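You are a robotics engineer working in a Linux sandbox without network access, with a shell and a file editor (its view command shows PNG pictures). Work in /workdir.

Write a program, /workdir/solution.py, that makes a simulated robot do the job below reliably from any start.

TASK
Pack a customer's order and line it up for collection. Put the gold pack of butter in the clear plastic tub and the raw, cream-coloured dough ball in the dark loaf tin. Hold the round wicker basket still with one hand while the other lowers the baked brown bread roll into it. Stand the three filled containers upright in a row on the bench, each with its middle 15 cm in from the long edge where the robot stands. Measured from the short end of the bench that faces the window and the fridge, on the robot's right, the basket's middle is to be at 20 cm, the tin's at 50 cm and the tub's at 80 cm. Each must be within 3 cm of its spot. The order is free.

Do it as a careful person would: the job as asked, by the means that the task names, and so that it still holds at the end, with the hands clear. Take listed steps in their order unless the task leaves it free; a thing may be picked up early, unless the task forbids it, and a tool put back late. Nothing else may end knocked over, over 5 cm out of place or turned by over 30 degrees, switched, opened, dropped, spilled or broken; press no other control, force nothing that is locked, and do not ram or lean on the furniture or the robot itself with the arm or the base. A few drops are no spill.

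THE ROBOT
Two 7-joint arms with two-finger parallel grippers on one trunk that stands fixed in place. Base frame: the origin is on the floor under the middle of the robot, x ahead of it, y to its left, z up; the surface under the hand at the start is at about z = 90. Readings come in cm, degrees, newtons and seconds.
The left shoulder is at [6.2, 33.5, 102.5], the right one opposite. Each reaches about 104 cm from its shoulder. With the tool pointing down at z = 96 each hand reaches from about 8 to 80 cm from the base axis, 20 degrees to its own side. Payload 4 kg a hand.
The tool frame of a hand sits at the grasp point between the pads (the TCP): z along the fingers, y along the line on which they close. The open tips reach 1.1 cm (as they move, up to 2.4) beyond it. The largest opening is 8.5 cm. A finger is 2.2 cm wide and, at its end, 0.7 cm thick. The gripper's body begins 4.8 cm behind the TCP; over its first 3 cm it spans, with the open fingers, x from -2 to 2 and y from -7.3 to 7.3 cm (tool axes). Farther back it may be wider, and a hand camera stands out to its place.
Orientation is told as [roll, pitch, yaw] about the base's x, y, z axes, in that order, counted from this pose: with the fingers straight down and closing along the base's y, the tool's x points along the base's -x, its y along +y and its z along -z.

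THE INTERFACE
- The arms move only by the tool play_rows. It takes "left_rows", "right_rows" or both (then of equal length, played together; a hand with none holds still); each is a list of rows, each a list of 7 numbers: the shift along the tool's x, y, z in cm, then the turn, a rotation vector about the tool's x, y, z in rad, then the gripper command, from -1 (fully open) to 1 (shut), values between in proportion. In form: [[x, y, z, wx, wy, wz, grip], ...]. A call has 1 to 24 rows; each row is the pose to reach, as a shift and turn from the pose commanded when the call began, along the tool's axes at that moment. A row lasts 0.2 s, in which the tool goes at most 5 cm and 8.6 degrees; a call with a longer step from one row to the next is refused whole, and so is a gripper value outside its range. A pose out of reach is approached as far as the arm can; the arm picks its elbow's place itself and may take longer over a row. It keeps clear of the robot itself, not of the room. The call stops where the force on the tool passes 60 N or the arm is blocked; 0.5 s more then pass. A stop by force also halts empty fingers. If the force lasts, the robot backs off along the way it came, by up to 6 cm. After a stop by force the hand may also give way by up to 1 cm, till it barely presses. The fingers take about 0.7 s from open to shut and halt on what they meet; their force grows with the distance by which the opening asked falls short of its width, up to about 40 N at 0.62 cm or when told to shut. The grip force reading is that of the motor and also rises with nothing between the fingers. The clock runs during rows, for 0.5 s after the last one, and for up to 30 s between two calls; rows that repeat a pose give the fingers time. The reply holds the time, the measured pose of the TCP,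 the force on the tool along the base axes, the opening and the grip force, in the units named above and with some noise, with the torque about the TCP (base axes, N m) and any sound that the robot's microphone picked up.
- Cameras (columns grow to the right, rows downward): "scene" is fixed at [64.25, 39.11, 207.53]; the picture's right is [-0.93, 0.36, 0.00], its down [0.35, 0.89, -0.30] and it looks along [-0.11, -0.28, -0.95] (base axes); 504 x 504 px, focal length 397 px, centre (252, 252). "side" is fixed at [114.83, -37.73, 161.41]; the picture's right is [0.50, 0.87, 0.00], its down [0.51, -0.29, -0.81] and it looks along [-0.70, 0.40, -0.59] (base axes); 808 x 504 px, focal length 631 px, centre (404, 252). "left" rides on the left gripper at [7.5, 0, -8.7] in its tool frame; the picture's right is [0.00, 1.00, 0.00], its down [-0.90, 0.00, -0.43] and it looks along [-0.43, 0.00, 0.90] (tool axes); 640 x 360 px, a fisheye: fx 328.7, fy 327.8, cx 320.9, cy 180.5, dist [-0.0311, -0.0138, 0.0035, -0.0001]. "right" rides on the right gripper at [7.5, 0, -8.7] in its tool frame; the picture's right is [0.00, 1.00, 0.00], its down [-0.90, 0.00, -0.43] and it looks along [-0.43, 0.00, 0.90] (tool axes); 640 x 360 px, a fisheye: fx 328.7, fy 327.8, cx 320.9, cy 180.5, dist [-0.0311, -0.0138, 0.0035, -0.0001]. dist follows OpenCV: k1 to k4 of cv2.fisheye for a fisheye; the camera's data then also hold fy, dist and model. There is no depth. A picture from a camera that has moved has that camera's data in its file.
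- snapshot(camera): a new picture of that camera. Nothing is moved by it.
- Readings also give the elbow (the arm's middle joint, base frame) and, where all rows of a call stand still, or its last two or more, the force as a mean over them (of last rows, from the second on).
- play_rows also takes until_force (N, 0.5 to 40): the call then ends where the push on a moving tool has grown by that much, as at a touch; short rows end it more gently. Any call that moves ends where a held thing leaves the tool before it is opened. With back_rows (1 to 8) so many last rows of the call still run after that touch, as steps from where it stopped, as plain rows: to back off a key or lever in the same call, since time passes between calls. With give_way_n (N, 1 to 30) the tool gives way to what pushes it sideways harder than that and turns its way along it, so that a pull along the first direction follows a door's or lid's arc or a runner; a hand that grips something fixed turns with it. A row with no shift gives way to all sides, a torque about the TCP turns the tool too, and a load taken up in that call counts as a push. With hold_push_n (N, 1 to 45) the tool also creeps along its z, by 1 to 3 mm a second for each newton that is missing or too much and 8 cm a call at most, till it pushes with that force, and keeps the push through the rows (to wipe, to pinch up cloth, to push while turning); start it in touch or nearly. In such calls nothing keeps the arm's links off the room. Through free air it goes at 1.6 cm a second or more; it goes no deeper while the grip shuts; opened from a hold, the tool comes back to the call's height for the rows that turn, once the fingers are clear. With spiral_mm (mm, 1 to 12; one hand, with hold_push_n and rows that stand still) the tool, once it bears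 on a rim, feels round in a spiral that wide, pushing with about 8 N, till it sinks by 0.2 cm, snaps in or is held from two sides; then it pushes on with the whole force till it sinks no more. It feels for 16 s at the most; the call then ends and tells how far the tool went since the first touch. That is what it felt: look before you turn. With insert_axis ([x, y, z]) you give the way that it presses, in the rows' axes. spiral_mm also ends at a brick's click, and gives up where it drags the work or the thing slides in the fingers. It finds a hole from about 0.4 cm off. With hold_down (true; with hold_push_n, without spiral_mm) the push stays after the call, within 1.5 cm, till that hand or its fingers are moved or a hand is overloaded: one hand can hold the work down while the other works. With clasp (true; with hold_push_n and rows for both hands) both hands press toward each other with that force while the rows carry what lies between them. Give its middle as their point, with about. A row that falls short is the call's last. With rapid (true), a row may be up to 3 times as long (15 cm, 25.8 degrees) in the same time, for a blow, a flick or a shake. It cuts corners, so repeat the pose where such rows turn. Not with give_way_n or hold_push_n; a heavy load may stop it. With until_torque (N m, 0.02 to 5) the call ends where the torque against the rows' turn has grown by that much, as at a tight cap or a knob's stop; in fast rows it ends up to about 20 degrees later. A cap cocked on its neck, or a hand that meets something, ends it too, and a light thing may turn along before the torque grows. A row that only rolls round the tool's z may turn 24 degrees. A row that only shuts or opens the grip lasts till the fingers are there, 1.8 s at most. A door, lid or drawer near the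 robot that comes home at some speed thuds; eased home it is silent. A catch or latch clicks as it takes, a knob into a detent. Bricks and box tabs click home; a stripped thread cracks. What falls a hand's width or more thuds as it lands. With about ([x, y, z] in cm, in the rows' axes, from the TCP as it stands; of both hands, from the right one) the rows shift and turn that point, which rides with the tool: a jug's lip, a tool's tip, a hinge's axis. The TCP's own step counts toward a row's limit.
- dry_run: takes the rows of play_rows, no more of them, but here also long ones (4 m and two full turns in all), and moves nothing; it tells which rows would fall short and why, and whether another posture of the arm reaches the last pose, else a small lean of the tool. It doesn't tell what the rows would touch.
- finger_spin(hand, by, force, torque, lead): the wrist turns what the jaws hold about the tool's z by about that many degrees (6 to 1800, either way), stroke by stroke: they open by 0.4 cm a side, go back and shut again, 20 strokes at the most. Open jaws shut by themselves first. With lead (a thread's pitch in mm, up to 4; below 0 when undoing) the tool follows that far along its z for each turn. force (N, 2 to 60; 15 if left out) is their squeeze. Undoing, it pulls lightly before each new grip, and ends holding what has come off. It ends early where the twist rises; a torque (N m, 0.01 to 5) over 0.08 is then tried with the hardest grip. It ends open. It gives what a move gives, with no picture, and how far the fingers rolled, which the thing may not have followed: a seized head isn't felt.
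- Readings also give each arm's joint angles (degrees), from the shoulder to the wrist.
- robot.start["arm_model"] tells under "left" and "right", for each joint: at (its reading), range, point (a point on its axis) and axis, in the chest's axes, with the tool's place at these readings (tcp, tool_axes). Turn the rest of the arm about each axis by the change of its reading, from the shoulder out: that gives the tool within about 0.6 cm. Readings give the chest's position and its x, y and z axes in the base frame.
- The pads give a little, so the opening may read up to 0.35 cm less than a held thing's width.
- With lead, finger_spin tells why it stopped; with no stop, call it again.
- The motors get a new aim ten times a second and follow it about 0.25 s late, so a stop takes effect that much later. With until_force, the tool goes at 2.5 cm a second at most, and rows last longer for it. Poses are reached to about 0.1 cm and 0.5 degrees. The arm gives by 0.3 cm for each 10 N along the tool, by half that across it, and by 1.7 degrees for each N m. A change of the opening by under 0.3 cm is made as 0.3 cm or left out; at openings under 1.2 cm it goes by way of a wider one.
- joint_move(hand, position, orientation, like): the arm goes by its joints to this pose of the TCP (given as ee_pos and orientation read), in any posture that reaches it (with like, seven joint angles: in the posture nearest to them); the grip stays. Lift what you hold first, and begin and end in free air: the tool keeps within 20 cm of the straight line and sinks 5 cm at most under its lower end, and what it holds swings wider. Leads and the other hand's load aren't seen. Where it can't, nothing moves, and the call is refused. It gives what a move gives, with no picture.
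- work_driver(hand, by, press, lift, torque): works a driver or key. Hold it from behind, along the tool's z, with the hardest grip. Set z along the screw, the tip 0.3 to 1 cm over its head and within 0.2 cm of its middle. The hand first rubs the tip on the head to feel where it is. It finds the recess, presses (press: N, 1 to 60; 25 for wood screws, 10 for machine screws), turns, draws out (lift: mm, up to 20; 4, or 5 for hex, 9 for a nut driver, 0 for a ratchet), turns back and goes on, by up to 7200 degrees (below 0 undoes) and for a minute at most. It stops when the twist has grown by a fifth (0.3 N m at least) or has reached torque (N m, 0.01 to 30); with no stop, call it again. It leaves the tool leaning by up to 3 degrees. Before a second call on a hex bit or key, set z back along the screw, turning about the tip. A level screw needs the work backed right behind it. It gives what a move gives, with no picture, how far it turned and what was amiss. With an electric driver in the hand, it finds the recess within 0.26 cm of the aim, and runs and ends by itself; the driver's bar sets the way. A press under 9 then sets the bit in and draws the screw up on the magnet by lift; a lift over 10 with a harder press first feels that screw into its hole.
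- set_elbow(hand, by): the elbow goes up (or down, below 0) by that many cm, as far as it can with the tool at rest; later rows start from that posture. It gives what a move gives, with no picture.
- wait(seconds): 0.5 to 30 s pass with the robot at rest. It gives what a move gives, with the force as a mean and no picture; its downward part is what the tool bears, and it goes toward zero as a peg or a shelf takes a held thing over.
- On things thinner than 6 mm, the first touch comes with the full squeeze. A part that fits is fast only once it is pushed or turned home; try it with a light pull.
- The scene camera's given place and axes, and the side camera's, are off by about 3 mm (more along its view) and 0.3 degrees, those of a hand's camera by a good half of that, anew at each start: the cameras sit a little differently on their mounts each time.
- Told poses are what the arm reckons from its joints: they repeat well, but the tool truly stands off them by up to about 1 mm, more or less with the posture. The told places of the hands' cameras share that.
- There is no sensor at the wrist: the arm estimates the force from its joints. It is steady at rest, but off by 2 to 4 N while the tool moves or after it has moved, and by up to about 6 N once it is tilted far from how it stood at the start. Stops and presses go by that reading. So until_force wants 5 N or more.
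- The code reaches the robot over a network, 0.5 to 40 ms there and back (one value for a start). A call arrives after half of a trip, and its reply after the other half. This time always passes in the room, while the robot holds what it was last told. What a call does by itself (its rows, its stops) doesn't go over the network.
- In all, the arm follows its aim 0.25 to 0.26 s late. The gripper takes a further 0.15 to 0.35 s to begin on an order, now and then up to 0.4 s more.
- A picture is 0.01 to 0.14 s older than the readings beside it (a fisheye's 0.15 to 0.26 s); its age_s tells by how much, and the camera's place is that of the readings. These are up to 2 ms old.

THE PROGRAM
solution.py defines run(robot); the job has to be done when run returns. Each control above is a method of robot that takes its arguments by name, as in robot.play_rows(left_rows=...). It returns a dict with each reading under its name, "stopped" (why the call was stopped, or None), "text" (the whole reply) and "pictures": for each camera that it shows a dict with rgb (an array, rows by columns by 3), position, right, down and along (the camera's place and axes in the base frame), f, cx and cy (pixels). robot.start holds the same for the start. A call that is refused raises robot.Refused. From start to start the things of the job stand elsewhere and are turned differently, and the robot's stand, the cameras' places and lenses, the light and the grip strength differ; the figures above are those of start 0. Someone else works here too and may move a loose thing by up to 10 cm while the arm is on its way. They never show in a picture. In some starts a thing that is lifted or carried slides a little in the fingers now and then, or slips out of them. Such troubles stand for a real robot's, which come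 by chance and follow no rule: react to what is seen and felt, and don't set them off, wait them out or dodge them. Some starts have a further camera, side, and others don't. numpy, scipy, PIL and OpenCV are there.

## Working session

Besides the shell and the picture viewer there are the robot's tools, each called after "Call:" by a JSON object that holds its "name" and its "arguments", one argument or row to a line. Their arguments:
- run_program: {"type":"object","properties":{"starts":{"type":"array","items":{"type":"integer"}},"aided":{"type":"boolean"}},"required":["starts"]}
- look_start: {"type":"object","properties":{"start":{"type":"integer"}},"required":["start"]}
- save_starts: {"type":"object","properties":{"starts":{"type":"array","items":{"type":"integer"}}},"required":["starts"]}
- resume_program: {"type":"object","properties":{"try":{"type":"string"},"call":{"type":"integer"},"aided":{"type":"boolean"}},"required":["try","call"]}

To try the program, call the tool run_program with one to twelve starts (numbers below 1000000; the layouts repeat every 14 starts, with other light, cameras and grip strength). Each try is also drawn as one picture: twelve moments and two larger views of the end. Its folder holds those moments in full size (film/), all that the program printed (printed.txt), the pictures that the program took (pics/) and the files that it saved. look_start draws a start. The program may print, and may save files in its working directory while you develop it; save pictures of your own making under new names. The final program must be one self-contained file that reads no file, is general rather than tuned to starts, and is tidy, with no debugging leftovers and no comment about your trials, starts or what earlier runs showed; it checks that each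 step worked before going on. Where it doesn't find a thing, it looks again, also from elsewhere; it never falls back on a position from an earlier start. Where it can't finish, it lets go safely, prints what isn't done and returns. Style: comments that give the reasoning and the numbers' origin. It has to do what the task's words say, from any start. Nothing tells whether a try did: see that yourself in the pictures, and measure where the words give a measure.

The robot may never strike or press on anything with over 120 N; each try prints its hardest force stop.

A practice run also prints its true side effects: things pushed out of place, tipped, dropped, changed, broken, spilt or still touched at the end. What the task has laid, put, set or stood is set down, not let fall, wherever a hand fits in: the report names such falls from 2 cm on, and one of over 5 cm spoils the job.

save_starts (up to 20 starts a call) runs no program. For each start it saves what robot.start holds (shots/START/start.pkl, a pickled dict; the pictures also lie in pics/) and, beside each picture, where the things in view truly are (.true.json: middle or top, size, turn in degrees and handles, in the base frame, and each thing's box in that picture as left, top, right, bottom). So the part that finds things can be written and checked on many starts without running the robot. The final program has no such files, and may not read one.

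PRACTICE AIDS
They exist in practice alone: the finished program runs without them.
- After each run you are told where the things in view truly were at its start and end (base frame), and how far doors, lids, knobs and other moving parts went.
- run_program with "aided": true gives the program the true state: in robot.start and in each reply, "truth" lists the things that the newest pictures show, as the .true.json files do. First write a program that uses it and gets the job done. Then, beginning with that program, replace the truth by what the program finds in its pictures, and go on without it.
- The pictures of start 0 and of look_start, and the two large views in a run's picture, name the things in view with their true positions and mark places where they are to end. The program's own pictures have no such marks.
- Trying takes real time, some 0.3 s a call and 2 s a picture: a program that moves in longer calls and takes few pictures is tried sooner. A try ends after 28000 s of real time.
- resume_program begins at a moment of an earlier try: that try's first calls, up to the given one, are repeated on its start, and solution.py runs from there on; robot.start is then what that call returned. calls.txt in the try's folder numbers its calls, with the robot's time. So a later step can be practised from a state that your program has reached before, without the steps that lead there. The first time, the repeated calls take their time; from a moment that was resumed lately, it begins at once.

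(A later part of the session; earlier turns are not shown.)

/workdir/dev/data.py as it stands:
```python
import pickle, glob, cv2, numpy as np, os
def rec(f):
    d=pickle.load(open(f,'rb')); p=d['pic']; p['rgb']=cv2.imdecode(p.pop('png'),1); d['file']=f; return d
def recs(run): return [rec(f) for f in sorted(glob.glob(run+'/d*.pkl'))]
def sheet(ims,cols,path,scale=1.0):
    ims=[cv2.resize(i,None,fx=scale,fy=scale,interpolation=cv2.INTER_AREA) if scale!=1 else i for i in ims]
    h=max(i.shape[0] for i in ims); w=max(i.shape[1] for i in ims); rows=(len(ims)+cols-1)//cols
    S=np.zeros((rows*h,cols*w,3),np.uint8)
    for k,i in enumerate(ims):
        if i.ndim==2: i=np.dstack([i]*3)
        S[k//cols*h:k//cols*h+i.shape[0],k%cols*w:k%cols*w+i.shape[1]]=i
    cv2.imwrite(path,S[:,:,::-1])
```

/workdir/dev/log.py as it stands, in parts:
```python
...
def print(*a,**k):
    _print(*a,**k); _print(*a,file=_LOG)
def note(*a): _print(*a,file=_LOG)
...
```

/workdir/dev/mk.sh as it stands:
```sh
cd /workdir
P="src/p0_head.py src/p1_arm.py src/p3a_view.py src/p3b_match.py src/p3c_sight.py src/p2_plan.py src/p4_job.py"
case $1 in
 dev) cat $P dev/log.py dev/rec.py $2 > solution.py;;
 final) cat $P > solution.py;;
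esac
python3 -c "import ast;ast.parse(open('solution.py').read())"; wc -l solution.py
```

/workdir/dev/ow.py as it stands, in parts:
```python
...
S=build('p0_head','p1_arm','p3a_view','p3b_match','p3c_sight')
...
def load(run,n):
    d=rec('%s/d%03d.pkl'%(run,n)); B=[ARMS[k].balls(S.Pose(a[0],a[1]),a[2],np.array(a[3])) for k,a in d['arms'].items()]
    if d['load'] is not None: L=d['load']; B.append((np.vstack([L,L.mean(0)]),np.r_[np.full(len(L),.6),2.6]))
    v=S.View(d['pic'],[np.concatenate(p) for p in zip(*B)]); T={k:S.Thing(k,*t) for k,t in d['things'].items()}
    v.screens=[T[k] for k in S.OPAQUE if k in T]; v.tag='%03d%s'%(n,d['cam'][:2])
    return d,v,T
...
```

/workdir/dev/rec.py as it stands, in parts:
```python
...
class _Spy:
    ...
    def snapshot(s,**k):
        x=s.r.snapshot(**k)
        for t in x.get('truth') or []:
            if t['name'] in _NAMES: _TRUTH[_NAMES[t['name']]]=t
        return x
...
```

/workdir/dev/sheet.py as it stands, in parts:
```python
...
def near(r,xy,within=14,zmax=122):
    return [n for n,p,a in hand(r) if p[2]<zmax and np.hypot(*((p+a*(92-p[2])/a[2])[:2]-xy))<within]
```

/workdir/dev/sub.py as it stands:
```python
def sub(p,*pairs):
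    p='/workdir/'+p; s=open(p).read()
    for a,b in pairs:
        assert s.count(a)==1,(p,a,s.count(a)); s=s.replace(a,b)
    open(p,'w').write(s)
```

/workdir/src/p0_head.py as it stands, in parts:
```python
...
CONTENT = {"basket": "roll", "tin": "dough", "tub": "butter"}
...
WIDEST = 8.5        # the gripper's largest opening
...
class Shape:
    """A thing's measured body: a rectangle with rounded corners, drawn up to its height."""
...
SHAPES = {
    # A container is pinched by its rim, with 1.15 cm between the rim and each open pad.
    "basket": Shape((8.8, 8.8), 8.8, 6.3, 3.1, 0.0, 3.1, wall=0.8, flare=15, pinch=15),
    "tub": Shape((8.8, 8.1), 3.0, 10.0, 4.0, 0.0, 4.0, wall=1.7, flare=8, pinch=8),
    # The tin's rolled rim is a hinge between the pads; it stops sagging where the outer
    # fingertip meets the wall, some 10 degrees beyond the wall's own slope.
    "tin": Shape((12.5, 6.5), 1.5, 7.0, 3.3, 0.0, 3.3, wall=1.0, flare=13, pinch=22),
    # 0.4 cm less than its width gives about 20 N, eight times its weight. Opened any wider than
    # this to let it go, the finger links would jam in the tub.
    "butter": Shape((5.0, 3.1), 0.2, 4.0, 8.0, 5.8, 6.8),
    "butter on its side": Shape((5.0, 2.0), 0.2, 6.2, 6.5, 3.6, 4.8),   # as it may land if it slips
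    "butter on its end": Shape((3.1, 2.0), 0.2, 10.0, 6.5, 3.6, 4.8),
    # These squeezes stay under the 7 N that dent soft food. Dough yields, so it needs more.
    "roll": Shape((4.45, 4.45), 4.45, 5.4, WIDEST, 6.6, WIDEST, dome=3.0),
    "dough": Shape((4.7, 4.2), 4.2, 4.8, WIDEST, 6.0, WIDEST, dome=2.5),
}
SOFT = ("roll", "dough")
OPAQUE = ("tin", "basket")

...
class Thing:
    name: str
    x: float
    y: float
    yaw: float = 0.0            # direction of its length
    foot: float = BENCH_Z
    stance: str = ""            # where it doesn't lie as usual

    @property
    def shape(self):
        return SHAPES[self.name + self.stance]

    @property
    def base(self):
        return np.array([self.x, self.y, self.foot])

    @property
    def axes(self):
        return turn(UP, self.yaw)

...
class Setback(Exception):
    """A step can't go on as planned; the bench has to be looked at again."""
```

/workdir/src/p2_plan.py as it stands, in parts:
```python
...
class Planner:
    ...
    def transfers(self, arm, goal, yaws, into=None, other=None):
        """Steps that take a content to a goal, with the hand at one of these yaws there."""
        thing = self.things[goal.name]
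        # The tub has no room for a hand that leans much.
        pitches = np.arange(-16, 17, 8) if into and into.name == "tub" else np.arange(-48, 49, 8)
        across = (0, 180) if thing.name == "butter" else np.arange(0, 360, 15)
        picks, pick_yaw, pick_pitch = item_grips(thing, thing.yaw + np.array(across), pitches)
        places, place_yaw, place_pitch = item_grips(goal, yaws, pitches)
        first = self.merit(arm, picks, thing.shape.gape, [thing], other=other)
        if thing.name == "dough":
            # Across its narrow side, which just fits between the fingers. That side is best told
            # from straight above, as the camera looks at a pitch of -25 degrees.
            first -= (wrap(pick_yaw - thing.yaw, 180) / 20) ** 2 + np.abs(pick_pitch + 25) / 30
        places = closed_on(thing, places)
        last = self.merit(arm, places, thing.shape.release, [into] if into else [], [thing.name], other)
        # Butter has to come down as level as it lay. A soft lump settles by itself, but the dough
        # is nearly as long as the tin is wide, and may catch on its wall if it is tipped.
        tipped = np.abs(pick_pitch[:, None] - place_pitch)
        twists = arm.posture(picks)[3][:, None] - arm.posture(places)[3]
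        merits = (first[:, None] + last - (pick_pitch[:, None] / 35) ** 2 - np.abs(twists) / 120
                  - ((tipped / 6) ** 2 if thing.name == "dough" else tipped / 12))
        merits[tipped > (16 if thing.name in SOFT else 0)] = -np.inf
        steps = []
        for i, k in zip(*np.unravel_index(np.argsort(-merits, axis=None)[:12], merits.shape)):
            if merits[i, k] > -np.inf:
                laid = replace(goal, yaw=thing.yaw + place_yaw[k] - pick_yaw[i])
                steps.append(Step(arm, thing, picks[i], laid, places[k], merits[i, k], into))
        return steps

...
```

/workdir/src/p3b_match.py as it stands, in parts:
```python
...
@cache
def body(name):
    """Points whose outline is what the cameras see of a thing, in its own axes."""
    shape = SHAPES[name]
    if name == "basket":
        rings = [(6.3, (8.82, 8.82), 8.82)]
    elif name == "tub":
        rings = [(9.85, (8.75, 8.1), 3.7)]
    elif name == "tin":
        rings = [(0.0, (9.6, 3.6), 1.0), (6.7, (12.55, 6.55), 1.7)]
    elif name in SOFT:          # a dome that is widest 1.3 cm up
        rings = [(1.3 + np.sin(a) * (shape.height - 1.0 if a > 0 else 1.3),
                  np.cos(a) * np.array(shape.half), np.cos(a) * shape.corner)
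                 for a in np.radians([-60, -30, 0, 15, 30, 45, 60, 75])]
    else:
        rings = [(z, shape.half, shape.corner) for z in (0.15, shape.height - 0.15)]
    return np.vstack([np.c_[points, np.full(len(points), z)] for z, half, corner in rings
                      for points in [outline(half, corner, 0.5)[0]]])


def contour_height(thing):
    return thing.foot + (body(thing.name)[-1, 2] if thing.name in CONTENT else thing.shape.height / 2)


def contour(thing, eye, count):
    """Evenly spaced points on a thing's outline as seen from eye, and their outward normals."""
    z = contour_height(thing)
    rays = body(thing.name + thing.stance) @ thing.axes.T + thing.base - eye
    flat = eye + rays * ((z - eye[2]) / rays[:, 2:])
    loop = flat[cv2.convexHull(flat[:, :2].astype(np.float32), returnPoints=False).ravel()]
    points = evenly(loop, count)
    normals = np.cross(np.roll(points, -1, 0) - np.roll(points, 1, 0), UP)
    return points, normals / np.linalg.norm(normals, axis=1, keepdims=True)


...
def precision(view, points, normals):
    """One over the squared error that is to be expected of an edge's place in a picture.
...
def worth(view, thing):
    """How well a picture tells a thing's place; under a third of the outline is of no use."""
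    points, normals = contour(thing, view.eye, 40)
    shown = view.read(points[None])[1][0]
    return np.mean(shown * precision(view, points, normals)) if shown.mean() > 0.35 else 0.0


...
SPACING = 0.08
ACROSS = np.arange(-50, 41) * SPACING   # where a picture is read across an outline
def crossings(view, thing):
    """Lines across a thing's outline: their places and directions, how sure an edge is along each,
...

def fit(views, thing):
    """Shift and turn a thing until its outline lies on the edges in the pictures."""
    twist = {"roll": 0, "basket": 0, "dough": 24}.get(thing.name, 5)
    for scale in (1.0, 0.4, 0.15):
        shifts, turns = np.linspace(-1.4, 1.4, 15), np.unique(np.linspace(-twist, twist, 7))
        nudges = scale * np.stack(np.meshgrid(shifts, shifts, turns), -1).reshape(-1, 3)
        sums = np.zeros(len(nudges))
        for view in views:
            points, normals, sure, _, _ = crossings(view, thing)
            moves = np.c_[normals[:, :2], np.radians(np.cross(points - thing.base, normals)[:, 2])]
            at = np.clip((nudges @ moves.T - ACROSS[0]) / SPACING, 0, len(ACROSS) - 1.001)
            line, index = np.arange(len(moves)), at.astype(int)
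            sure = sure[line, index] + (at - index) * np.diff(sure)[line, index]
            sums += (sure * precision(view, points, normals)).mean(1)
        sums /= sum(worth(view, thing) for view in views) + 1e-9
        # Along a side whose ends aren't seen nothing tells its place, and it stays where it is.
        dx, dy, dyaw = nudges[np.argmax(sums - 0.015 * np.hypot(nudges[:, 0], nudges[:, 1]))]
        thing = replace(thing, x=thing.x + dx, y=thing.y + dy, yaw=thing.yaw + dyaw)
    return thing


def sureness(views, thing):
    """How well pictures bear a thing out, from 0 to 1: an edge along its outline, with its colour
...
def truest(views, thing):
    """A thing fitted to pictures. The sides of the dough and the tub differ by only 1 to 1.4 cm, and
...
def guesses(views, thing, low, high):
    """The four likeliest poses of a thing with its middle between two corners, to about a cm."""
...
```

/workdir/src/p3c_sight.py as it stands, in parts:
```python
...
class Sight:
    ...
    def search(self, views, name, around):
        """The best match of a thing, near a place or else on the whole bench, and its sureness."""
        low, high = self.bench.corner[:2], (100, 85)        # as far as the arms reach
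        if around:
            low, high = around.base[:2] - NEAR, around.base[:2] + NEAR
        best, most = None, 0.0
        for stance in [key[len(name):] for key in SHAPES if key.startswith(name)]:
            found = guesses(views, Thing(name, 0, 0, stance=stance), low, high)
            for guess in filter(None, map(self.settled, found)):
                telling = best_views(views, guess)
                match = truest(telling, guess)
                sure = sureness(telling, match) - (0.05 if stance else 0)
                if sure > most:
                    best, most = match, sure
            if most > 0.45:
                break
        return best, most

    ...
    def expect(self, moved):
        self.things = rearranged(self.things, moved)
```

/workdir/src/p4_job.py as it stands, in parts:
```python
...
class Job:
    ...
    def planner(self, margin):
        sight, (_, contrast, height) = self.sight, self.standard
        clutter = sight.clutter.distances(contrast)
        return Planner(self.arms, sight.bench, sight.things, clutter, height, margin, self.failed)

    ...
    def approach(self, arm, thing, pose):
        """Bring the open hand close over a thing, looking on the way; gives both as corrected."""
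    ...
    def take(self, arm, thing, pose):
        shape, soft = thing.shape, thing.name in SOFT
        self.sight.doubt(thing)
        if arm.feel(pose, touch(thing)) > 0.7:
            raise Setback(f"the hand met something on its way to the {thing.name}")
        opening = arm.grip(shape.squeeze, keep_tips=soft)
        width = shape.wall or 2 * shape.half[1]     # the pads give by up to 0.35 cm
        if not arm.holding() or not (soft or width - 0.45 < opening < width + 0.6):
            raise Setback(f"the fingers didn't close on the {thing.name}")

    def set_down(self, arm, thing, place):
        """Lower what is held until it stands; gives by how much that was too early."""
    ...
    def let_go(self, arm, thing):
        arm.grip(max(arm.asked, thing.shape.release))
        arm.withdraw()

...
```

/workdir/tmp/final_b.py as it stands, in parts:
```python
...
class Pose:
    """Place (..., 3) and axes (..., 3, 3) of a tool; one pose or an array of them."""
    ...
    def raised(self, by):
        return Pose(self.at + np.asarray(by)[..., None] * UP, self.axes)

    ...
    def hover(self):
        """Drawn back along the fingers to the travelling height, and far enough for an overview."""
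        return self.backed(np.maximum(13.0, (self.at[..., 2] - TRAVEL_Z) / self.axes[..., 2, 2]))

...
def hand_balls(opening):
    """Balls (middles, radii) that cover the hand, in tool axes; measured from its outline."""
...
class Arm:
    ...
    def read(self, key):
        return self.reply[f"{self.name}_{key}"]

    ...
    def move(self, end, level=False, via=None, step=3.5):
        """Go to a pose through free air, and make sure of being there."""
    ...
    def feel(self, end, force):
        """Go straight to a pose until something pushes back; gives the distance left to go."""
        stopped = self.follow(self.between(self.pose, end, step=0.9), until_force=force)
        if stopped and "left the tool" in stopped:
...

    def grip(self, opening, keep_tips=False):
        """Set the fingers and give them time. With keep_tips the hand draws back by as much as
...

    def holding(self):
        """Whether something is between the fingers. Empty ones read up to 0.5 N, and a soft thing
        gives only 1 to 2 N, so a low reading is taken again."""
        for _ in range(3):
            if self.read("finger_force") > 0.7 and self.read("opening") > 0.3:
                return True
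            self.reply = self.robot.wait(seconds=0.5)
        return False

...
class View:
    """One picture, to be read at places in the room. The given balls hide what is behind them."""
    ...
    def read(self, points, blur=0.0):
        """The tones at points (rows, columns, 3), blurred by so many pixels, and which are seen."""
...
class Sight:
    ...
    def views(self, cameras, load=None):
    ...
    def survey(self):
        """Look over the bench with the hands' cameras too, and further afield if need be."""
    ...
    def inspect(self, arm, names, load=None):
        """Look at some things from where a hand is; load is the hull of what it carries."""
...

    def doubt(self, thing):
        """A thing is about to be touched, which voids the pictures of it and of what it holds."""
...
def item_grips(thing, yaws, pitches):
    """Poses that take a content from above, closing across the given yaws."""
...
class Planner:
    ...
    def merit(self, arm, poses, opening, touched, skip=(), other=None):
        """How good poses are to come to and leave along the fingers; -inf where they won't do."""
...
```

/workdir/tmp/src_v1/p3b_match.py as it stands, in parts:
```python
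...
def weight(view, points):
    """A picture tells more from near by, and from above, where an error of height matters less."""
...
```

```bash
cd /workdir; sed -n '196,214p' runs/024_start124/calls.txt | tr '\n' ';'; echo; sed -n '140,160p' runs/024_start115/calls.txt | tr '\n' ';'; echo; sed -n '140,160p' runs/024_start122/calls.txt | tr '\n' ';'; echo;  sed -n '148,168p' runs/024_start126/calls.txt | tr '\n' ';'; ls -la runs/024_start115 runs/021_start86 | grep -v pkl; head -5 runs/021_start86/calls.txt; cat dev/t4.py | head -30
```

```text
196 268.3 s snapshot;197 268.3 s snapshot;198 271.2 s play_rows;199 274.1 s play_rows;200 276.2 s play_rows;201 278.5 s play_rows;202 279.7 s play_rows;203 280.7 s wait;204 281.7 s wait;205 282.7 s wait;206 283.7 s wait;207 284.7 s wait;208 285.7 s wait;209 287.8 s play_rows;210 293.2 s play_rows;211 295.6 s play_rows;212 296.6 s wait;213 296.6 s snapshot;214 296.6 s snapshot;
140 201.6 s wait;141 202.6 s wait;142 203.6 s wait;143 204.6 s wait;144 205.6 s wait;145 206.7 s wait;146 208.8 s play_rows;147 209.9 s play_rows;148 216.0 s play_rows;149 217.5 s play_rows;150 218.5 s wait;151 218.5 s snapshot;152 218.6 s snapshot;153 218.6 s snapshot;154 218.7 s snapshot;155 224.5 s play_rows;156 225.5 s wait;157 225.5 s snapshot;158 225.6 s snapshot;159 231.2 s play_rows;160 232.2 s wait;
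140 200.3 s play_rows;141 202.2 s play_rows;142 203.2 s wait;143 204.2 s wait;144 205.2 s wait;145 206.2 s wait;146 207.3 s wait;147 208.3 s wait;148 210.4 s play_rows;149 211.5 s play_rows;150 216.9 s play_rows;151 219.6 s play_rows;152 220.6 s wait;153 220.7 s snapshot;154 220.7 s snapshot;155 220.7 s snapshot;156 220.7 s snapshot;157 226.8 s play_rows;158 227.8 s wait;159 227.8 s snapshot;160 227.9 s snapshot;
148 217.7 s play_rows;149 218.6 s play_rows;150 219.6 s wait;151 221.3 s play_rows;152 222.0 s play_rows;153 223.0 s wait;154 224.0 s wait;155 225.0 s wait;156 227.3 s play_rows;157 228.4 s play_rows;158 233.1 s play_rows;159 234.1 s wait;160 234.1 s snapshot;161 234.1 s snapshot;162 234.1 s snapshot;163 234.2 s snapshot;164 239.4 s play_rows;165 240.5 s wait;166 240.5 s snapshot;167 240.5 s snapshot;168 243.1 s play_rows;runs/021_start86:
total 16008
drwxr-xr-x   4 agent agent    4096 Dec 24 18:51 .
drwxr-xr-x 117 agent agent    4096 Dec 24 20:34 ..
-rw-r--r--   1 agent agent    7560 Jan  1  1970 calls.txt
drwxr-xr-x   2 agent agent    4096 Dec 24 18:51 film
-rw-r--r--   1 agent agent 1195211 Jan  1  1970 film.png
-rw-r--r--   1 agent agent   38892 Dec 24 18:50 log.txt
drwxr-xr-x   2 agent agent   12288 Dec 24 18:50 pics
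-rw-r--r--   1 agent agent     231 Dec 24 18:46 printed.txt
-rw-r--r--   1 agent agent   79950 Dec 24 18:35 solution.py

runs/024_start115:
total 1284
drwxr-xr-x   4 agent agent    4096 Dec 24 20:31 .
drwxr-xr-x 117 agent agent    4096 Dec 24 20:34 ..
-rw-r--r--   1 agent agent   24671 Jan  1  1970 calls.txt
drwxr-xr-x   2 agent agent    4096 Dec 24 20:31 film
-rw-r--r--   1 agent agent 1144086 Jan  1  1970 film.png
drwxr-xr-x   2 agent agent   36864 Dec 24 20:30 pics
-rw-r--r--   1 agent agent    1473 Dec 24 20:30 printed.txt
-rw-r--r--   1 agent agent   78187 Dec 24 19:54 solution.py
1 1.2 s play_rows
2 2.2 s wait
3 2.3 s snapshot
4 5.0 s play_rows
5 6.0 s wait
from ow import *
import types
run='/workdir/runs/016_start71'
L=[load(run,n) for n in range(1,9)]; V=[l[1] for l in L]; cams=[l[0]['cam'] for l in L]
T=true_things(S,L[-1][0]['truth'])
s=S.Sight(types.SimpleNamespace(start={'pictures':cams}),[]); s.bench=S.find_bench(V); s.take_in(V)
for n in T:
    print(n,s.things[n].apart(T[n]),s.things[n])
    if s.things[n].apart(T[n])>3:
        for g in S.guesses(V,S.Thing(n,0,0),s.bench.corner[:2],(100,85))+[T[n]]:
            tv=S.best_views(V,g); m=S.truest(tv,g); print('  ',g.x,g.y,g.yaw,'->',round(m.x,1),round(m.y,1),round(m.yaw),round(S.sureness(tv,m),2),[(v.tag,round(S.sureness([v],m),2)) for v in tv])
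```

```bash
cd /workdir; cat dev/ow.py; cat dev/lib.py | head -30; cat runs/024_start115/pics/229_right.json; echo; grep -h -A9 "^STEP.*butter>tub" runs/01[5-9]*/log.txt runs/025*/log.txt >/dev/null; for f in runs/01[5-9]*/log.txt runs/02*/log.txt; do awk '/^STEP/{p=($0~/butter/);n=0} p&&/until_force/&&n==0{n=1;a=$0;next} p&&n==1&&/^  \./{n=2; match(a,/ o [0-9.]+/); s=substr(a,RSTART,RLENGTH); match($0,/ o [0-9.]+ [0-9.]+/); printf "%s ->%s;", s, substr($0,RSTART,RLENGTH)}' $f; done
```

```text
"""overlay for unaided recordings: ow.py run name:NNN ... (green believed, red fit on this view)"""
from lib import *
from dataclasses import replace
S=build('p0_head','p1_arm','p3a_view','p3b_match','p3c_sight')
class FakeRobot:
    start=pickle.load(open('/workdir/shots/0/start.pkl','rb'))
ARMS={n:S.Arm(FakeRobot,n) for n in('left','right')}
np.set_printoptions(linewidth=200,suppress=True,precision=2)
def load(run,n):
    d=rec('%s/d%03d.pkl'%(run,n)); B=[ARMS[k].balls(S.Pose(a[0],a[1]),a[2],np.array(a[3])) for k,a in d['arms'].items()]
    if d['load'] is not None: L=d['load']; B.append((np.vstack([L,L.mean(0)]),np.r_[np.full(len(L),.6),2.6]))
    v=S.View(d['pic'],[np.concatenate(p) for p in zip(*B)]); T={k:S.Thing(k,*t) for k,t in d['things'].items()}
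    v.screens=[T[k] for k in S.OPAQUE if k in T]; v.tag='%03d%s'%(n,d['cam'][:2])
    return d,v,T
def draw(d,v,ts,cols=((0,255,0),(255,0,0),(0,0,255)),crop=None):
    im=d['pic']['rgb'].copy(); im[v.layers[...,3]<.5]//=2; z=1
    if crop is not None:
        z=3; im=cv2.resize(im,None,fx=z,fy=z,interpolation=cv2.INTER_CUBIC)
    for t,c in zip(ts,cols):
        for u in v.pixels(S.contour(t,v.eye,80)[0]): cv2.circle(im,tuple(np.round((u+.5)*z-.5).astype(int).clip(-999,9999).tolist()),1,c,-1)
    if crop is not None:
        u=(v.pixels(crop.base+[0,0,3])*z).astype(int); im=cv2.copyMakeBorder(im,400,400,400,400,0)[u[1]+220:u[1]+580,u[0]+80:u[0]+720]
    return np.ascontiguousarray(im)
if __name__=='__main__':
    run=glob.glob('/workdir/runs/*'+sys.argv[1])[-1]; ims=[]
    for a in sys.argv[2:]:
        name,n=a.split(':'); d,v,T=load(run,int(n)); ts=[]
        if name in T:
            t=T[name]; m=S.fit([v],t); ts=[t,m]
            print(v.tag,name,'belief %.1f %.1f y%.0f fit %.1f %.1f y%.0f'%(t.x,t.y,t.yaw,m.x,m.y,m.yaw),'worth %.2f weight %.2f sure %.2f'%(S.worth(v,t),S.clarity(v,t.base),S.sureness([v],m)),'eye',v.eye)
        im=draw(d,v,ts,crop=ts[0] if ts and d['cam'] in('scene','side') else None); cv2.putText(im,v.tag+' '+name,(5,20),0,.6,(255,255,0),2); ims.append(im)
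    sheet(ims,3,'/workdir/tmp/a.png')
import sys, os; sys.path.insert(0,'/workdir/dev')
from data import *
import json, time
def build(*parts):
    g={'__name__':'sol'}
    import types; m=types.ModuleType('sol'); sys.modules['sol']=m
    exec(compile(''.join(open('/workdir/src/%s.py'%p).read() for p in parts),'sol','exec'),m.__dict__); return m
N={'butter pack':'butter','dough tub':'tub','dough ball':'dough','loaf tin':'tin','proving basket':'basket','bread roll':'roll'}
def true_things(S,L):
    T={}
    for t in L:
        if t['name'] in N:
            n=N[t['name']]; yaw=t.get('yaw',0)
            if n=='dough':
                c=np.array(t['corners']); a,b=c[0]-c[2],c[1]-c[3]; v=a if np.linalg.norm(a)>np.linalg.norm(b) else b; yaw=np.degrees(np.arctan2(v[1],v[0]))
            z0={'butter':2.0,'tub':5.0,'dough':2.1,'tin':3.5,'basket':3.2,'roll':2.3}[n]
            T[n]=S.Thing(n,t['centre'][0],t['centre'][1],float(yaw),t['centre'][2]-z0)
    return T
RUNS=sorted(glob.glob('/workdir/runs/009_*')+glob.glob('/workdir/runs/01[01]_*'))
{"position": [75.81, -12.37, 116.51], "right": [-0.2624, -0.965, -0.0021], "down": [-0.952, 0.2585, 0.1641], "along": [-0.1577, 0.045, -0.9864], "f": 328.7, "cx": 320.9, "cy": 180.5, "fy": 327.8, "dist": [-0.0311, -0.0138, 0.0035, -0.0001], "model": "fisheye", "age_s": 0.165}
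 o 8.04 -> o 6.2 20.9; o 8.05 -> o 6.2 17.8; o 8.04 -> o 6.24 23.2; o 7.99 -> o 6.36 21.3; o 8.05 -> o 6.26 10.6; o 8.04 -> o 6.24 12.6; o 8.0 -> o 6.28 17.7; o 8.0 -> o 6.28 18.6; o 8.04 -> o 6.28 11.7; o 8.05 -> o 6.28 20.6; o 8.0 -> o 6.28 11.9; o 8.04 -> o 6.2 15.1; o 8.0 -> o 6.24 14.9; o 8.03 -> o 6.31 12.2; o 8.01 -> o 5.8 0.1; o 8.01 -> o 6.24 17.9; o 8.04 -> o 6.2 11.5; o 8.0 -> o 6.21 12.1; o 8.01 -> o 6.24 17.6; o 8.04 -> o 6.21 14.2; o 8.04 -> o 6.28 17.9; o 8.04 -> o 6.28 18.0; o 8.05 -> o 6.28 20.4; o 8.0 -> o 6.19 13.8; o 8.01 -> o 6.27 9.9; o 7.99 -> o 6.31 13.3; o 8.01 -> o 6.21 13.2; o 8.03 -> o 6.2 16.1; o 8.01 -> o 6.24 13.4; o 8.01 -> o 6.25 18.0; o 8.03 -> o 6.25 15.3; o 8.04 -> o 6.2 16.9; o 8.01 -> o 6.24 13.5; o 8.0 -> o 6.2 11.1; o 8.04 -> o 6.28 18.1; o 8.04 -> o 6.24 18.4; o 8.03 -> o 6.27 10.7; o 8.01 -> o 6.24 18.0; o 8.01 -> o 6.25 16.8; o 8.01 -> o 6.2 15.4; o 7.99 -> o 5.8 0.0; o 7.99 -> o 6.24 14.7; o 7.99 -> o 6.22 7.3; o 8.04 -> o 6.19 11.3; o 8.02 -> o 6.26 13.4;
```

```bash
cd /workdir; cp -r src tmp/src_b; python3 - <<'E'
exec(open('dev/sub.py').read())
sub('src/p0_head.py',
('''    "dough": Shape((4.7, 4.2), 4.2, 4.8, WIDEST, 6.0, WIDEST, dome=2.5),
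''','''    "dough": Shape((4.7, 4.2), 4.2, 4.8, WIDEST, 6.0, WIDEST, dome=2.5),
    # It stays as the fingers have pressed it, so from then on its size is measured (see Thing).
    "dough, squeezed": Shape((5.1, 3.5), 3.5, 5.0, WIDEST, 5.5, WIDEST, dome=2.5),
'''),
('''    stance: str = ""            # where it doesn't lie as usual

    @property
    def shape(self):
        return SHAPES[self.name + self.stance]
''','''    stance: str = ""            # where it doesn't lie or look as usual
    half: tuple = None          # of squeezed dough: its half length and half width as they are seen

    @property
    def shape(self):
        shape = SHAPES[self.name + self.stance]
        return replace(shape, half=self.half, corner=min(self.half)) if self.half else shape
'''),
('''SOFT = ("roll", "dough")
''','''SQUEEZED = ", squeezed"
SOFT = ("roll", "dough")
'''))
sub('src/p3b_match.py',
('''@cache
def body(name):
    """Points whose outline is what the cameras see of a thing, in its own axes."""
    shape = SHAPES[name]
''','''@cache
def body(name, shape):
    """Points whose outline is what the cameras see of a thing, in its own axes."""
'''),
('''    return thing.foot + (body(thing.name)[-1, 2] if thing.name in CONTENT else thing.shape.height / 2)
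''','''    rim = body(thing.name, thing.shape)[-1, 2]
    return thing.foot + (rim if thing.name in CONTENT else thing.shape.height / 2)
'''),
('body(thing.name + thing.stance)','body(thing.name, thing.shape)'),
('''def fit(views, thing):
    """Shift and turn a thing until its outline lies on the edges in the pictures."""
    twist = {"roll": 0, "basket": 0, "dough": 24}.get(thing.name, 5)
    for scale in (1.0, 0.4, 0.15):
        shifts, turns = np.linspace(-1.4, 1.4, 15), np.unique(np.linspace(-twist, twist, 7))
        nudges = scale * np.stack(np.meshgrid(shifts, shifts, turns), -1).reshape(-1, 3)
        sums = np.zeros(len(nudges))
        for view in views:
            points, normals, sure, _, _ = crossings(view, thing)
            moves = np.c_[normals[:, :2], np.radians(np.cross(points - thing.base, normals)[:, 2])]
            at = np.clip((nudges @ moves.T - ACROSS[0]) / SPACING, 0, len(ACROSS) - 1.001)
            line, index = np.arange(len(moves)), at.astype(int)
            sure = sure[line, index] + (at - index) * np.diff(sure)[line, index]
            sums += (sure * precision(view, points, normals)).mean(1)
        sums /= sum(worth(view, thing) for view in views) + 1e-9
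        # Along a side whose ends aren't seen nothing tells its place, and it stays where it is.
        dx, dy, dyaw = nudges[np.argmax(sums - 0.015 * np.hypot(nudges[:, 0], nudges[:, 1]))]
        thing = replace(thing, x=thing.x + dx, y=thing.y + dy, yaw=thing.yaw + dyaw)
    return thing
''','''def nudge(views, thing, *choices):
    """Of all these changes of x, y, yaw, half length and half width, the one that lays a thing's
    outline best on the edges in the pictures."""
    nudges = np.stack(np.meshgrid(*choices), -1).reshape(-1, 5)
    sums = np.zeros(len(nudges))
    for view in views:
        points, normals, sure, _, _ = crossings(view, thing)
        moves = np.c_[normals[:, :2], np.radians(np.cross(points - thing.base, normals)[:, 2]),
                      np.abs(normals @ thing.axes)[:, :2]]
        at = np.clip((nudges @ moves.T - ACROSS[0]) / SPACING, 0, len(ACROSS) - 1.001)
        line, index = np.arange(len(moves)), at.astype(int)
        sure = sure[line, index] + (at - index) * np.diff(sure)[line, index]
        sums += (sure * precision(view, points, normals)).mean(1)
    sums /= sum(worth(view, thing) for view in views) + 1e-9
    # Along a side whose ends aren't seen nothing tells its place, and it stays where it is.
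    return nudges[np.argmax(sums - 0.015 * np.linalg.norm(nudges[:, [0, 1, 3, 4]], axis=1))]


def fit(views, thing):
    """Shift and turn a thing, and stretch squeezed dough, until it fits the pictures."""
    twist = {"roll": 0, "basket": 0, "dough": 24}.get(thing.name, 5)
    for scale in (1.0, 0.4, 0.15):
        shifts = scale * np.linspace(-1.4, 1.4, 15)
        turns = scale * np.unique(np.linspace(-twist, twist, 7))
        dx, dy, dyaw, _, _ = nudge(views, thing, shifts, shifts, turns, 0, 0)
        thing = replace(thing, x=thing.x + dx, y=thing.y + dy, yaw=thing.yaw + dyaw)
        if thing.stance == SQUEEZED:    # it never gets shorter or wider than it was
            half = thing.shape.half + nudge(views, thing, 0, 0, 0, shifts, shifts)[3:]
            thing = replace(thing, half=tuple(np.clip(half, (4.5, 2.4), (6.2, 4.2)).round(2)))
    return thing
'''))
E
cat > dev/sq.py <<'E'
from ow import *
from PIL import Image
def pic(run,n,ext=[]):
    j=json.load(open(f'/workdir/runs/{run}/pics/{n}.json')); j['rgb']=np.array(Image.open(f'/workdir/runs/{run}/pics/{n}.png').convert('RGB'))
    balls=(np.zeros((0,3)),np.zeros(0))
    if 'dist' in j:
        r,a=np.array(j['right']),np.array(j['along']); d=np.array(j['down'])
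        z=-0.43*d+0.90*a; z/=np.linalg.norm(z); ax=np.array([np.cross(r,z),r,z]).T
        at=np.array(j['position'])-ax@[7.5,0,-8.7]; m,rad=S.hand_balls(8.5); balls=(S.Pose(at,ax).points(m),rad)
    v=S.View(j,balls); v.tag=n; return {'pic':j},v
if __name__=='__main__':
    import sheet as sh
    ims=[]
    for r,xy in (('024_start115',(76,-12)),('024_start122',(72,-12)),('024_start126',(71,-6))):
        for n in sh.near(r,np.array(xy))[:]:
            d,v=pic(r,n); out=[]
            for st in('',S.SQUEEZED):
                best=max(((S.sureness([v],m),i,m) for i,g in enumerate(S.guesses([v],S.Thing('dough',0,0,stance=st),np.array(xy)-15,np.array(xy)+15)[:2]) for m in [S.truest([v],g)]))
                out.append(best[2]); print(r[-3:] if not st else '',n if not st else '','%.2f (%.1f %.1f y%.0f)'%(best[0],best[2].x,best[2].y,best[2].yaw%180),np.array(best[2].shape.half)*2 if st else '',end=' ' if not st else '\n')
E
cd dev; export OMP_NUM_THREADS=1 OPENBLAS_NUM_THREADS=1; time python3 sq.py
```

```text
115 025_right 0.65 (78.3 -12.8 y152)    0.65 (78.3 -12.8 y152) [9.32 7.96]
115 149_right 0.69 (78.3 -12.8 y156)    0.69 (78.3 -12.8 y155) [9.34 8.  ]
115 153_right 0.63 (78.4 -12.9 y152)    0.35 (79.1 -13.3 y129) [9.96 7.24]
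115 182_right 0.12 (78.8 -3.4 y97)    0.65 (75.1 -11.4 y156) [10.2  6.6]
115 214_right 0.05 (75.0 -12.2 y162)    0.60 (75.0 -11.4 y153) [10.2  6.6]
115 229_right 0.07 (75.6 -10.8 y110)    0.65 (75.0 -11.4 y154) [10.2  6.6]
115 271_right 0.15 (78.8 -3.8 y113)    0.66 (75.0 -11.4 y155) [10.2   6.84]
115 313_left 0.16 (76.5 -13.4 y112)    0.69 (75.2 -11.6 y154) [10.6   6.84]
115 387_right 0.14 (76.7 -10.9 y57)    0.66 (75.1 -11.4 y156) [10.36  6.84]
115 427_right 0.15 (76.0 -13.4 y68)    0.62 (75.2 -11.6 y156) [10.52  6.84]
115 466_right 0.13 (79.3 -3.9 y63)    0.66 (75.0 -11.4 y155) [10.2   6.84]
115 508_right 0.12 (77.4 -13.3 y150)    0.57 (75.2 -11.7 y156) [10.68  6.84]
115 547_left 0.24 (76.7 -13.6 y112)    0.66 (75.1 -11.6 y154) [10.54  6.84]
115 587_right 0.15 (76.6 -13.4 y112)    0.63 (75.1 -11.4 y156) [10.36  6.84]
115 628_left 0.24 (76.1 -13.2 y127)    0.59 (75.1 -11.8 y149) [11.4  7. ]
115 668_right 0.12 (65.2 -8.3 y164)    0.65 (75.0 -11.4 y154) [10.2  6.6]
115 707_left 0.16 (76.1 -13.2 y119)    0.70 (75.2 -11.7 y154) [10.6   6.84]
115 747_left 0.24 (76.0 -13.1 y127)    0.18 (76.7 -13.0 y129) [10.2  7. ]
115 751_left 0.13 (74.4 -1.9 y67)    0.11 (75.1 -2.1 y14) [11.26  7.06]
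115 793_right 0.12 (80.2 -4.4 y49)    0.64 (75.0 -11.4 y154) [10.2  6.6]
115 834_right 0.13 (79.9 -3.7 y110)    0.67 (75.1 -11.4 y156) [10.2   6.84]
115 876_right 0.19 (76.1 -11.4 y162)    0.58 (75.3 -11.6 y158) [10.6  7. ]
115 880_right 0.09 (78.2 -11.9 y165)    0.11 (77.0 -12.1 y178) [9.84 6.82]
115 920_right 0.18 (76.6 -13.6 y89)    0.61 (75.2 -11.6 y156) [10.52  6.84]
115 960_left 0.25 (76.6 -13.6 y112)    0.67 (75.2 -11.8 y153) [10.6  7. ]
115 1000_right 0.15 (80.3 -4.2 y102)    0.65 (75.0 -11.4 y155) [10.2   6.84]
115 1076_right 0.15 (76.7 -10.9 y46)    0.64 (75.1 -11.4 y156) [10.36  6.84]
115 1117_right 0.14 (78.8 -3.5 y77)    0.67 (75.1 -11.4 y155) [10.2   6.84]
122 025_right 0.65 (73.7 -13.1 y152)    0.61 (74.1 -13.1 y129) [9.   7.72]
122 150_right 0.69 (73.5 -13.4 y153)    0.69 (73.5 -13.3 y151) [9.52 8.08]
122 154_right 0.61 (73.5 -13.4 y154)    0.58 (73.9 -13.4 y138) [9.   7.56]
122 184_right 0.24 (60.7 -9.8 y137)    0.62 (60.8 -9.9 y126) [10.2  7. ]
122 216_right 0.20 (60.7 -10.0 y122)    0.65 (61.4 -10.1 y118) [10.2  6.6]
122 230_right 0.21 (61.6 -9.9 y118)    0.60 (60.8 -9.8 y123) [10.2  7. ]
122 270_right 0.11 (61.8 -10.0 y120)    0.59 (60.9 -9.8 y126) [10.2  7. ]
122 354_right 0.29 (61.4 -9.8 y120)    0.54 (60.8 -9.8 y126) [10.2  7. ]
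122 436_right 0.07 (60.4 -7.2 y115)    0.65 (61.0 -10.5 y121) [10.08  6.84]
122 523_right 0.19 (61.7 -10.5 y113)    0.67 (61.2 -10.5 y121) [10.04  6.76]
122 564_right 0.10 (62.1 -20.7 y138)    0.59 (60.8 -9.8 y126) [10.38  6.94]
122 604_right 0.25 (61.5 -9.7 y107)    0.54 (60.9 -9.7 y126) [10.2  7. ]
122 608_right 0.09 (65.3 -0.7 y39)    0.44 (61.0 -9.9 y125) [10.36  7.  ]
122 653_right 0.02 (59.3 -5.9 y150)    0.49 (61.1 -10.5 y118) [10.28  6.76]
122 695_left 0.11 (60.5 -10.3 y122)    0.62 (61.1 -10.4 y121) [10.2  7. ]
122 734_left 0.05 (60.5 -10.2 y126)    0.63 (61.2 -10.4 y118) [10.2  7. ]
122 775_right 0.29 (61.3 -10.3 y92)    0.26 (61.4 -10.1 y96) [10.36  6.84]
122 779_right 0.12 (61.1 -9.6 y121)    0.42 (61.2 -10.3 y109) [10.2  7. ]
122 821_right 0.25 (61.6 -10.4 y125)    0.67 (61.2 -10.4 y121) [10.04  6.84]
122 863_left 0.18 (60.7 -11.3 y115)    0.47 (60.8 -10.1 y116) [10.88  6.72]
122 867_left 0.07 (62.6 -16.2 y93)    0.19 (61.3 -11.3 y117) [9.96 6.84]
122 900_right 0.27 (61.9 -10.1 y118)    0.62 (61.3 -10.1 y121) [10.2  7. ]
122 918_right 0.04 (60.2 -4.7 y118)    0.15 (61.4 -10.4 y101) [10.2  7. ]
126 033_right 0.65 (73.4 -8.3 y148)    0.65 (73.4 -8.3 y152) [9.5  8.14]
126 159_left 0.70 (73.4 -8.2 y156)    0.70 (73.4 -8.2 y152) [9.56 7.96]
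126 163_left 0.62 (73.4 -8.3 y153)    0.62 (73.8 -8.2 y136) [9.   7.56]
126 191_left 0.27 (73.8 -9.4 y121)    0.70 (73.4 -8.3 y148) [10.2  7. ]
126 222_right 0.17 (76.6 0.8 y97)    0.64 (73.3 -8.3 y146) [10.2  7. ]
126 237_right 0.27 (73.8 -9.5 y113)    0.70 (73.3 -8.3 y149) [10.36  7.  ]
126 269_right 0.17 (76.6 0.8 y97)    0.66 (73.3 -8.3 y146) [10.2  7. ]
126 283_left 0.27 (74.2 -9.8 y114)    0.72 (73.3 -8.3 y149) [10.2  7. ]
126 287_left 0.25 (73.4 -9.2 y170)    0.68 (73.3 -8.3 y148) [10.2  7. ]
126 329_left 0.28 (74.1 -9.7 y121)    0.68 (73.3 -8.1 y144) [10.6  7. ]
126 370_left 0.22 (74.3 -9.6 y128)    0.64 (73.3 -8.2 y142) [10.92  7.  ]
126 411_left 0.29 (74.1 -10.1 y98)    0.71 (73.3 -8.4 y146) [10.36  7.  ]
126 450_left 0.28 (73.8 -9.6 y128)    0.71 (73.3 -8.4 y146) [10.2  7. ]
126 494_left 0.02 (76.3 -12.4 y178)    0.06 (64.9 -11.1 y103) [9.   7.32]
126 536_right 0.52 (70.3 -4.5 y104)    0.72 (70.5 -4.8 y99) [10.92  7.4 ]
126 549_left 0.50 (70.8 -4.6 y100)    0.71 (70.9 -4.8 y102) [10.76  7.56]
126 553_left 0.35 (70.8 -5.3 y94)    0.23 (70.4 -5.2 y109) [10.2  7. ]
126 593_right 0.41 (70.8 -4.2 y100)    0.38 (70.5 -4.5 y93) [11.   6.6]
126 597_right 0.22 (70.5 -4.1 y111)    0.29 (70.3 -4.5 y89) [10.72  7.16]
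real	0m17.301s
user	0m17.078s
sys	0m0.088s
```

```bash
cd /workdir; python3 - <<'E'
import pickle,numpy as np
s=pickle.load(open('shots/0/start.pkl','rb'))
am={k:{'point':np.array(v['point']).tolist()} for k,v in s['arm_model'].items() if k in('left','right')}
open('dev/res.py','w').write('''
_AM=%r
class _Res(_Spy):
    def __init__(s,r):
        s.__dict__['r']=r; st=dict(r.start)
        if 'arm_model' not in st:
            st=dict(r.wait(seconds=0.5)); st['arm_model']=_AM; st['pictures']={'scene':1}
            try: r.snapshot(camera='side'); st['pictures']['side']=1
            except r.Refused: pass
        s.__dict__['start']=st
def run(robot): Job(_Res(robot)).run()
'''%am)
E
cat > dev/x1.py <<'E'
def run(robot):
    job=Job(_Res(robot)); s=job.sight; s.survey(); arm=job.arms[1]
    for sq in SQ:
        t=s.things['dough']; old=SHAPES['dough'+SQUEEZED]; SHAPES['dough'+SQUEEZED]=replace(old,squeeze=sq)
        picks,_,_=item_grips(t,t.yaw+np.array([0,180]),np.array([-24,-16,-8]))
        m=job.planner(0.3).merit(arm,picks,WIDEST,[t]); pick=picks[int(np.argmax(m))]
        note('STEP',sq,t,m.round(1))
        try:
            t,pick=job.approach(arm,t,pick); print('before',sq,t.stance,t.shape.half,_TRUTH.get('dough'))
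            s.doubt(t); arm.feel(pick,6.0); arm.grip(sq,keep_tips=True); f=[arm.read('finger_force')]
            low=arm.pose; arm.move(low.raised(9),step=1.5); f.append(arm.read('finger_force'))
            for _ in range(3):
                arm.reply=robot.wait(seconds=3); f.append(arm.read('finger_force'))
                s.views([arm.name]); f.append(_TRUTH['dough']['centre'][2])
            print(' forces',f)
            job.set_down(arm,t,low)
        except Setback as e: print('setback',e)
        job.let_go(arm,t); arm.move(pick.hover()); s.inspect(arm,['dough']); t=s.things['dough']; print('after',t.stance,t.shape.half,_TRUTH.get('dough'))
SQ=[6.0,5.5,5.0,4.4]
E
cat dev/res.py dev/x1.py > tmp/x.py; sh dev/mk.sh dev tmp/x.py
```

```text
1630 solution.py
```

Call:
{"name": "resume_program", "arguments": {
  "try": "024_start115",
  "call": 150,
  "aided": true
}}

```text
start 115: the program ran to its end; ended at 487 s after 167 calls; force stops 0; side effects: none; picture: runs/026_start115/film.png
truly, at the start (base frame, cm): butter pack middle [42.2, 19.0, 92.0], turned 111.0 degrees; dough tub middle [64.5, 31.5, 95.0], turned -92.0 degrees; bench top top [96.0, 48.0, 90.0], turned 180.0 degrees; dough ball middle [78.2, -12.9, 92.1]; loaf tin middle [52.0, -2.9, 93.5], turned 180.0 degrees; proving basket middle [61.0, -20.4, 93.2], turned -4.0 degrees; bread roll middle [37.7, -34.2, 92.3]
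truly, at the end (base frame, cm): butter pack middle [42.2, 19.0, 92.0], turned 111.0 degrees; dough tub middle [64.5, 31.5, 95.0], turned -92.0 degrees; bench top top [96.0, 48.0, 90.0], turned 180.0 degrees; dough ball middle [75.2, -10.7, 92.4]; loaf tin middle [45.2, -5.9, 93.5], turned 180.0 degrees; proving basket middle [45.3, -35.7, 93.2], turned -2.0 degrees; bread roll middle [45.4, -35.9, 92.9]; dough scraper middle [81.4, 8.1, 90.8], turned 161.0 degrees; tapered rolling pin middle [100.2, -22.8, 92.2], turned 179.0 degrees; bowl scraper middle [50.0, 44.7, 90.2], turned 180.0 degrees
before 6.0 , squeezed (np.float64(5.1), np.float64(3.42)) {'name': 'dough ball', 'centre': [75.0, -11.6, 92.2], 'corners': [[77.7, -15.5, 90.9], [79.6, -11.1, 91.7], [72.6, -7.6, 90.9], [70.4, -12.3, 91.5]], 'top_z': 95.1}
 forces [1.3, 1.6, 0.9, 101.1, 1.3, 101.0, 1.6, 101.0]
after , squeezed (np.float64(5.1), np.float64(3.42)) {'name': 'dough ball', 'centre': [75.0, -11.3, 92.2], 'corners': [[77.9, -15.2, 90.8], [79.7, -10.7, 91.8], [72.5, -7.4, 90.9], [70.4, -12.2, 91.5]], 'top_z': 95.1}
before 5.5 , squeezed (np.float64(5.1), np.float64(3.42)) {'name': 'dough ball', 'centre': [75.0, -11.3, 92.2], 'corners': [[77.9, -15.2, 90.8], [79.7, -10.7, 91.8], [72.5, -7.4, 90.9], [70.4, -12.2, 91.5]], 'top_z': 95.1}
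 forces [4.2, 2.9, 2.5, 101.1, 2.5, 101.1, 1.7, 101.1]
after , squeezed (np.float64(5.42), np.float64(3.14)) {'name': 'dough ball', 'centre': [75.1, -11.0, 92.3], 'corners': [[78.2, -14.9, 90.9], [79.9, -10.4, 91.8], [71.8, -7.4, 91.4], [70.4, -12.0, 91.5]], 'top_z': 95.3}
before 5.0 , squeezed (np.float64(5.34), np.float64(3.14)) {'name': 'dough ball', 'centre': [75.1, -11.0, 92.3], 'corners': [[78.2, -14.9, 90.9], [79.9, -10.4, 91.8], [71.8, -7.4, 91.4], [70.4, -12.0, 91.5]], 'top_z': 95.3}
 forces [3.6, 2.4, 2.0, 101.3, 2.2, 101.2, 3.0, 101.2]
after , squeezed (np.float64(5.5), np.float64(3.06)) {'name': 'dough ball', 'centre': [75.1, -10.9, 92.3], 'corners': [[78.4, -14.7, 90.9], [80.0, -10.1, 91.8], [71.7, -7.3, 91.4], [70.4, -12.0, 91.6]], 'top_z': 95.3}
before 4.4 , squeezed (np.float64(5.5), np.float64(3.06)) {'name': 'dough ball', 'centre': [75.1, -10.9, 92.3], 'corners': [[78.4, -14.7, 90.9], [80.0, -10.1, 91.8], [71.7, -7.3, 91.4], [70.4, -12.0, 91.6]], 'top_z': 95.3}
 forces [3.9, 3.3, 3.0, 101.3, 3.0, 101.3, 2.9, 101.2]
after , squeezed (np.float64(5.7), np.float64(2.86)) {'name': 'dough ball', 'centre': [75.2, -10.7, 92.4], 'corners': [[79.2, -14.2, 91.8], [80.1, -9.9, 91.8], [71.6, -7.2, 91.4], [70.3, -11.8, 91.6]], 'top_z': 95.5}
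```

```bash
cd /workdir; python3 - <<'E'
exec(open('dev/sub.py').read())
sub('src/p0_head.py',
('''    # 0.4 cm less than its width gives about 20 N, eight times its weight. Opened any wider than
    # this to let it go, the finger links would jam in the tub.
    "butter": Shape((5.0, 3.1), 0.2, 4.0, 8.0, 5.8, 6.8),
    "butter on its side": Shape((5.0, 2.0), 0.2, 6.2, 6.5, 3.6, 4.8),   # as it may land if it slips
    "butter on its end": Shape((3.1, 2.0), 0.2, 10.0, 6.5, 3.6, 4.8),
''','''    # 0.6 cm less than its width gives 20 N or more, eight times its weight. Opened any wider than
    # this to let it go, the finger links would jam in the tub.
    "butter": Shape((5.0, 3.1), 0.2, 4.0, 8.0, 5.6, 6.8),
    "butter on its side": Shape((5.0, 2.0), 0.2, 6.2, 6.5, 3.4, 4.8),   # as it may land if it slips
    "butter on its end": Shape((3.1, 2.0), 0.2, 10.0, 6.5, 3.4, 4.8),
'''),
('''    # It stays as the fingers have pressed it, so from then on its size is measured (see Thing).
    "dough, squeezed": Shape((5.1, 3.5), 3.5, 5.0, WIDEST, 5.5, WIDEST, dome=2.5),
''','''    # Dough stays much as the fingers have pressed it, so from then on its size is measured.
    "dough, squeezed": Shape((5.1, 3.5), 3.5, 5.0, WIDEST, 5.7, WIDEST, dome=2.5),
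'''),
('''        return replace(shape, half=self.half, corner=min(self.half)) if self.half else shape
''','''        if self.half:   # 1.2 cm under its width holds it with 2 N; more would make it too long
            squeeze = min(shape.squeeze, 2 * self.half[1] - 1.2)
            return replace(shape, half=self.half, corner=self.half[1], squeeze=squeeze)
        return shape

    @property
    def handled(self):
        """As it is once the fingers have closed on it."""
        return replace(self, stance=SQUEEZED) if self.name == "dough" else self
'''))
sub('src/p2_plan.py',
('laid = replace(goal, yaw=','laid = replace(goal.handled, yaw='))
sub('src/p4_job.py',
('''            raise Setback(f"the fingers didn't close on the {thing.name}")
''','''            raise Setback(f"the fingers didn't close on the {thing.name}")
        self.sight.expect(thing.handled)
'''))
sub('src/p3c_sight.py',
('''        for stance in [key[len(name):] for key in SHAPES if key.startswith(name)]:
''','''        known = self.things[name].stance if name in self.things else ""
        stances = [key[len(name):] for key in SHAPES if key.startswith(name)]
        for stance in sorted(stances, key=lambda stance: stance != known):
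'''))
E
sh dev/mk.sh dev dev/res.py; grep -n "wait" runs/024_start126/calls.txt | awk -F'[: ]' '{n=$2; if(n==p+1){c++} else {if(c>=5) print "run of waits ends at",p; c=1}; p=n}'; cat runs/024_start126/printed.txt | cut -c1-60 | head -3
```

```text
1622 solution.py
run of waits ends at 479
Trying anew: stopped in row 3 (left hand): the held thing le
Trying anew: the dough is not to be seen where it was.
Trying anew: the dough is not to be seen where it was.
```

```bash
cd /workdir; sed -n '468,490p' runs/024_start126/calls.txt | awk '{printf "%s %s; ",$1,$4}'; echo;  sed -n '140,160p' runs/024_start122/calls.txt | awk '{printf "%s %s; ",$1,$4}'
```

```text
468 snapshot; 469 snapshot; 470 play_rows; 471 play_rows; 472 play_rows; 473 play_rows; 474 wait; 475 wait; 476 wait; 477 wait; 478 wait; 479 wait; 480 play_rows; 481 play_rows; 482 play_rows; 483 play_rows; 484 wait; 485 snapshot; 486 snapshot; 487 snapshot; 488 snapshot; 489 play_rows; 490 wait; 
140 play_rows; 141 play_rows; 142 wait; 143 wait; 144 wait; 145 wait; 146 wait; 147 wait; 148 play_rows; 149 play_rows; 150 play_rows; 151 play_rows; 152 wait; 153 snapshot; 154 snapshot; 155 snapshot; 156 snapshot; 157 play_rows; 158 wait; 159 snapshot; 160 snapshot; 
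```

Call:
{"name": "resume_program", "arguments": {
  "try": "024_start126",
  "call": 483,
  "aided": true
}}

```text
start 126: the program ran to its end; ended at 967 s after 182 calls; force stops 0; side effects: none; picture: runs/027_start126/film.png
truly, at the start (base frame, cm): butter pack middle [47.1, 59.6, 92.0], turned 167.0 degrees; dough tub middle [63.3, 31.8, 95.0], turned -91.0 degrees; bench top top [91.0, 53.0, 90.0], turned 180.0 degrees; dough ball middle [73.2, -7.9, 92.1]; loaf tin middle [52.5, -2.7, 93.5], turned 180.0 degrees; proving basket middle [57.0, -23.0, 93.2], turned 180.0 degrees; bread roll middle [39.7, -31.1, 92.3]
truly, at the end (base frame, cm): butter pack middle [40.0, 29.2, 92.4], turned 180.0 degrees; dough tub middle [40.0, 29.3, 95.0], turned -90.0 degrees; bench top top [91.0, 53.0, 90.0], turned 180.0 degrees; dough ball middle [40.2, -0.3, 92.9]; loaf tin middle [40.1, -0.4, 93.5], turned -180.0 degrees; proving basket middle [39.5, -30.4, 93.2], turned -179.0 degrees; bread roll middle [39.9, -30.2, 92.9]; bowl scraper middle [45.0, 49.7, 90.2], turned 180.0 degrees
truly, parts that move: kitchen scale tare button slides from 0 (shut) to 2 (open) mm: -0 at the start, -0 to -0 on the way, -0 at the end
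```

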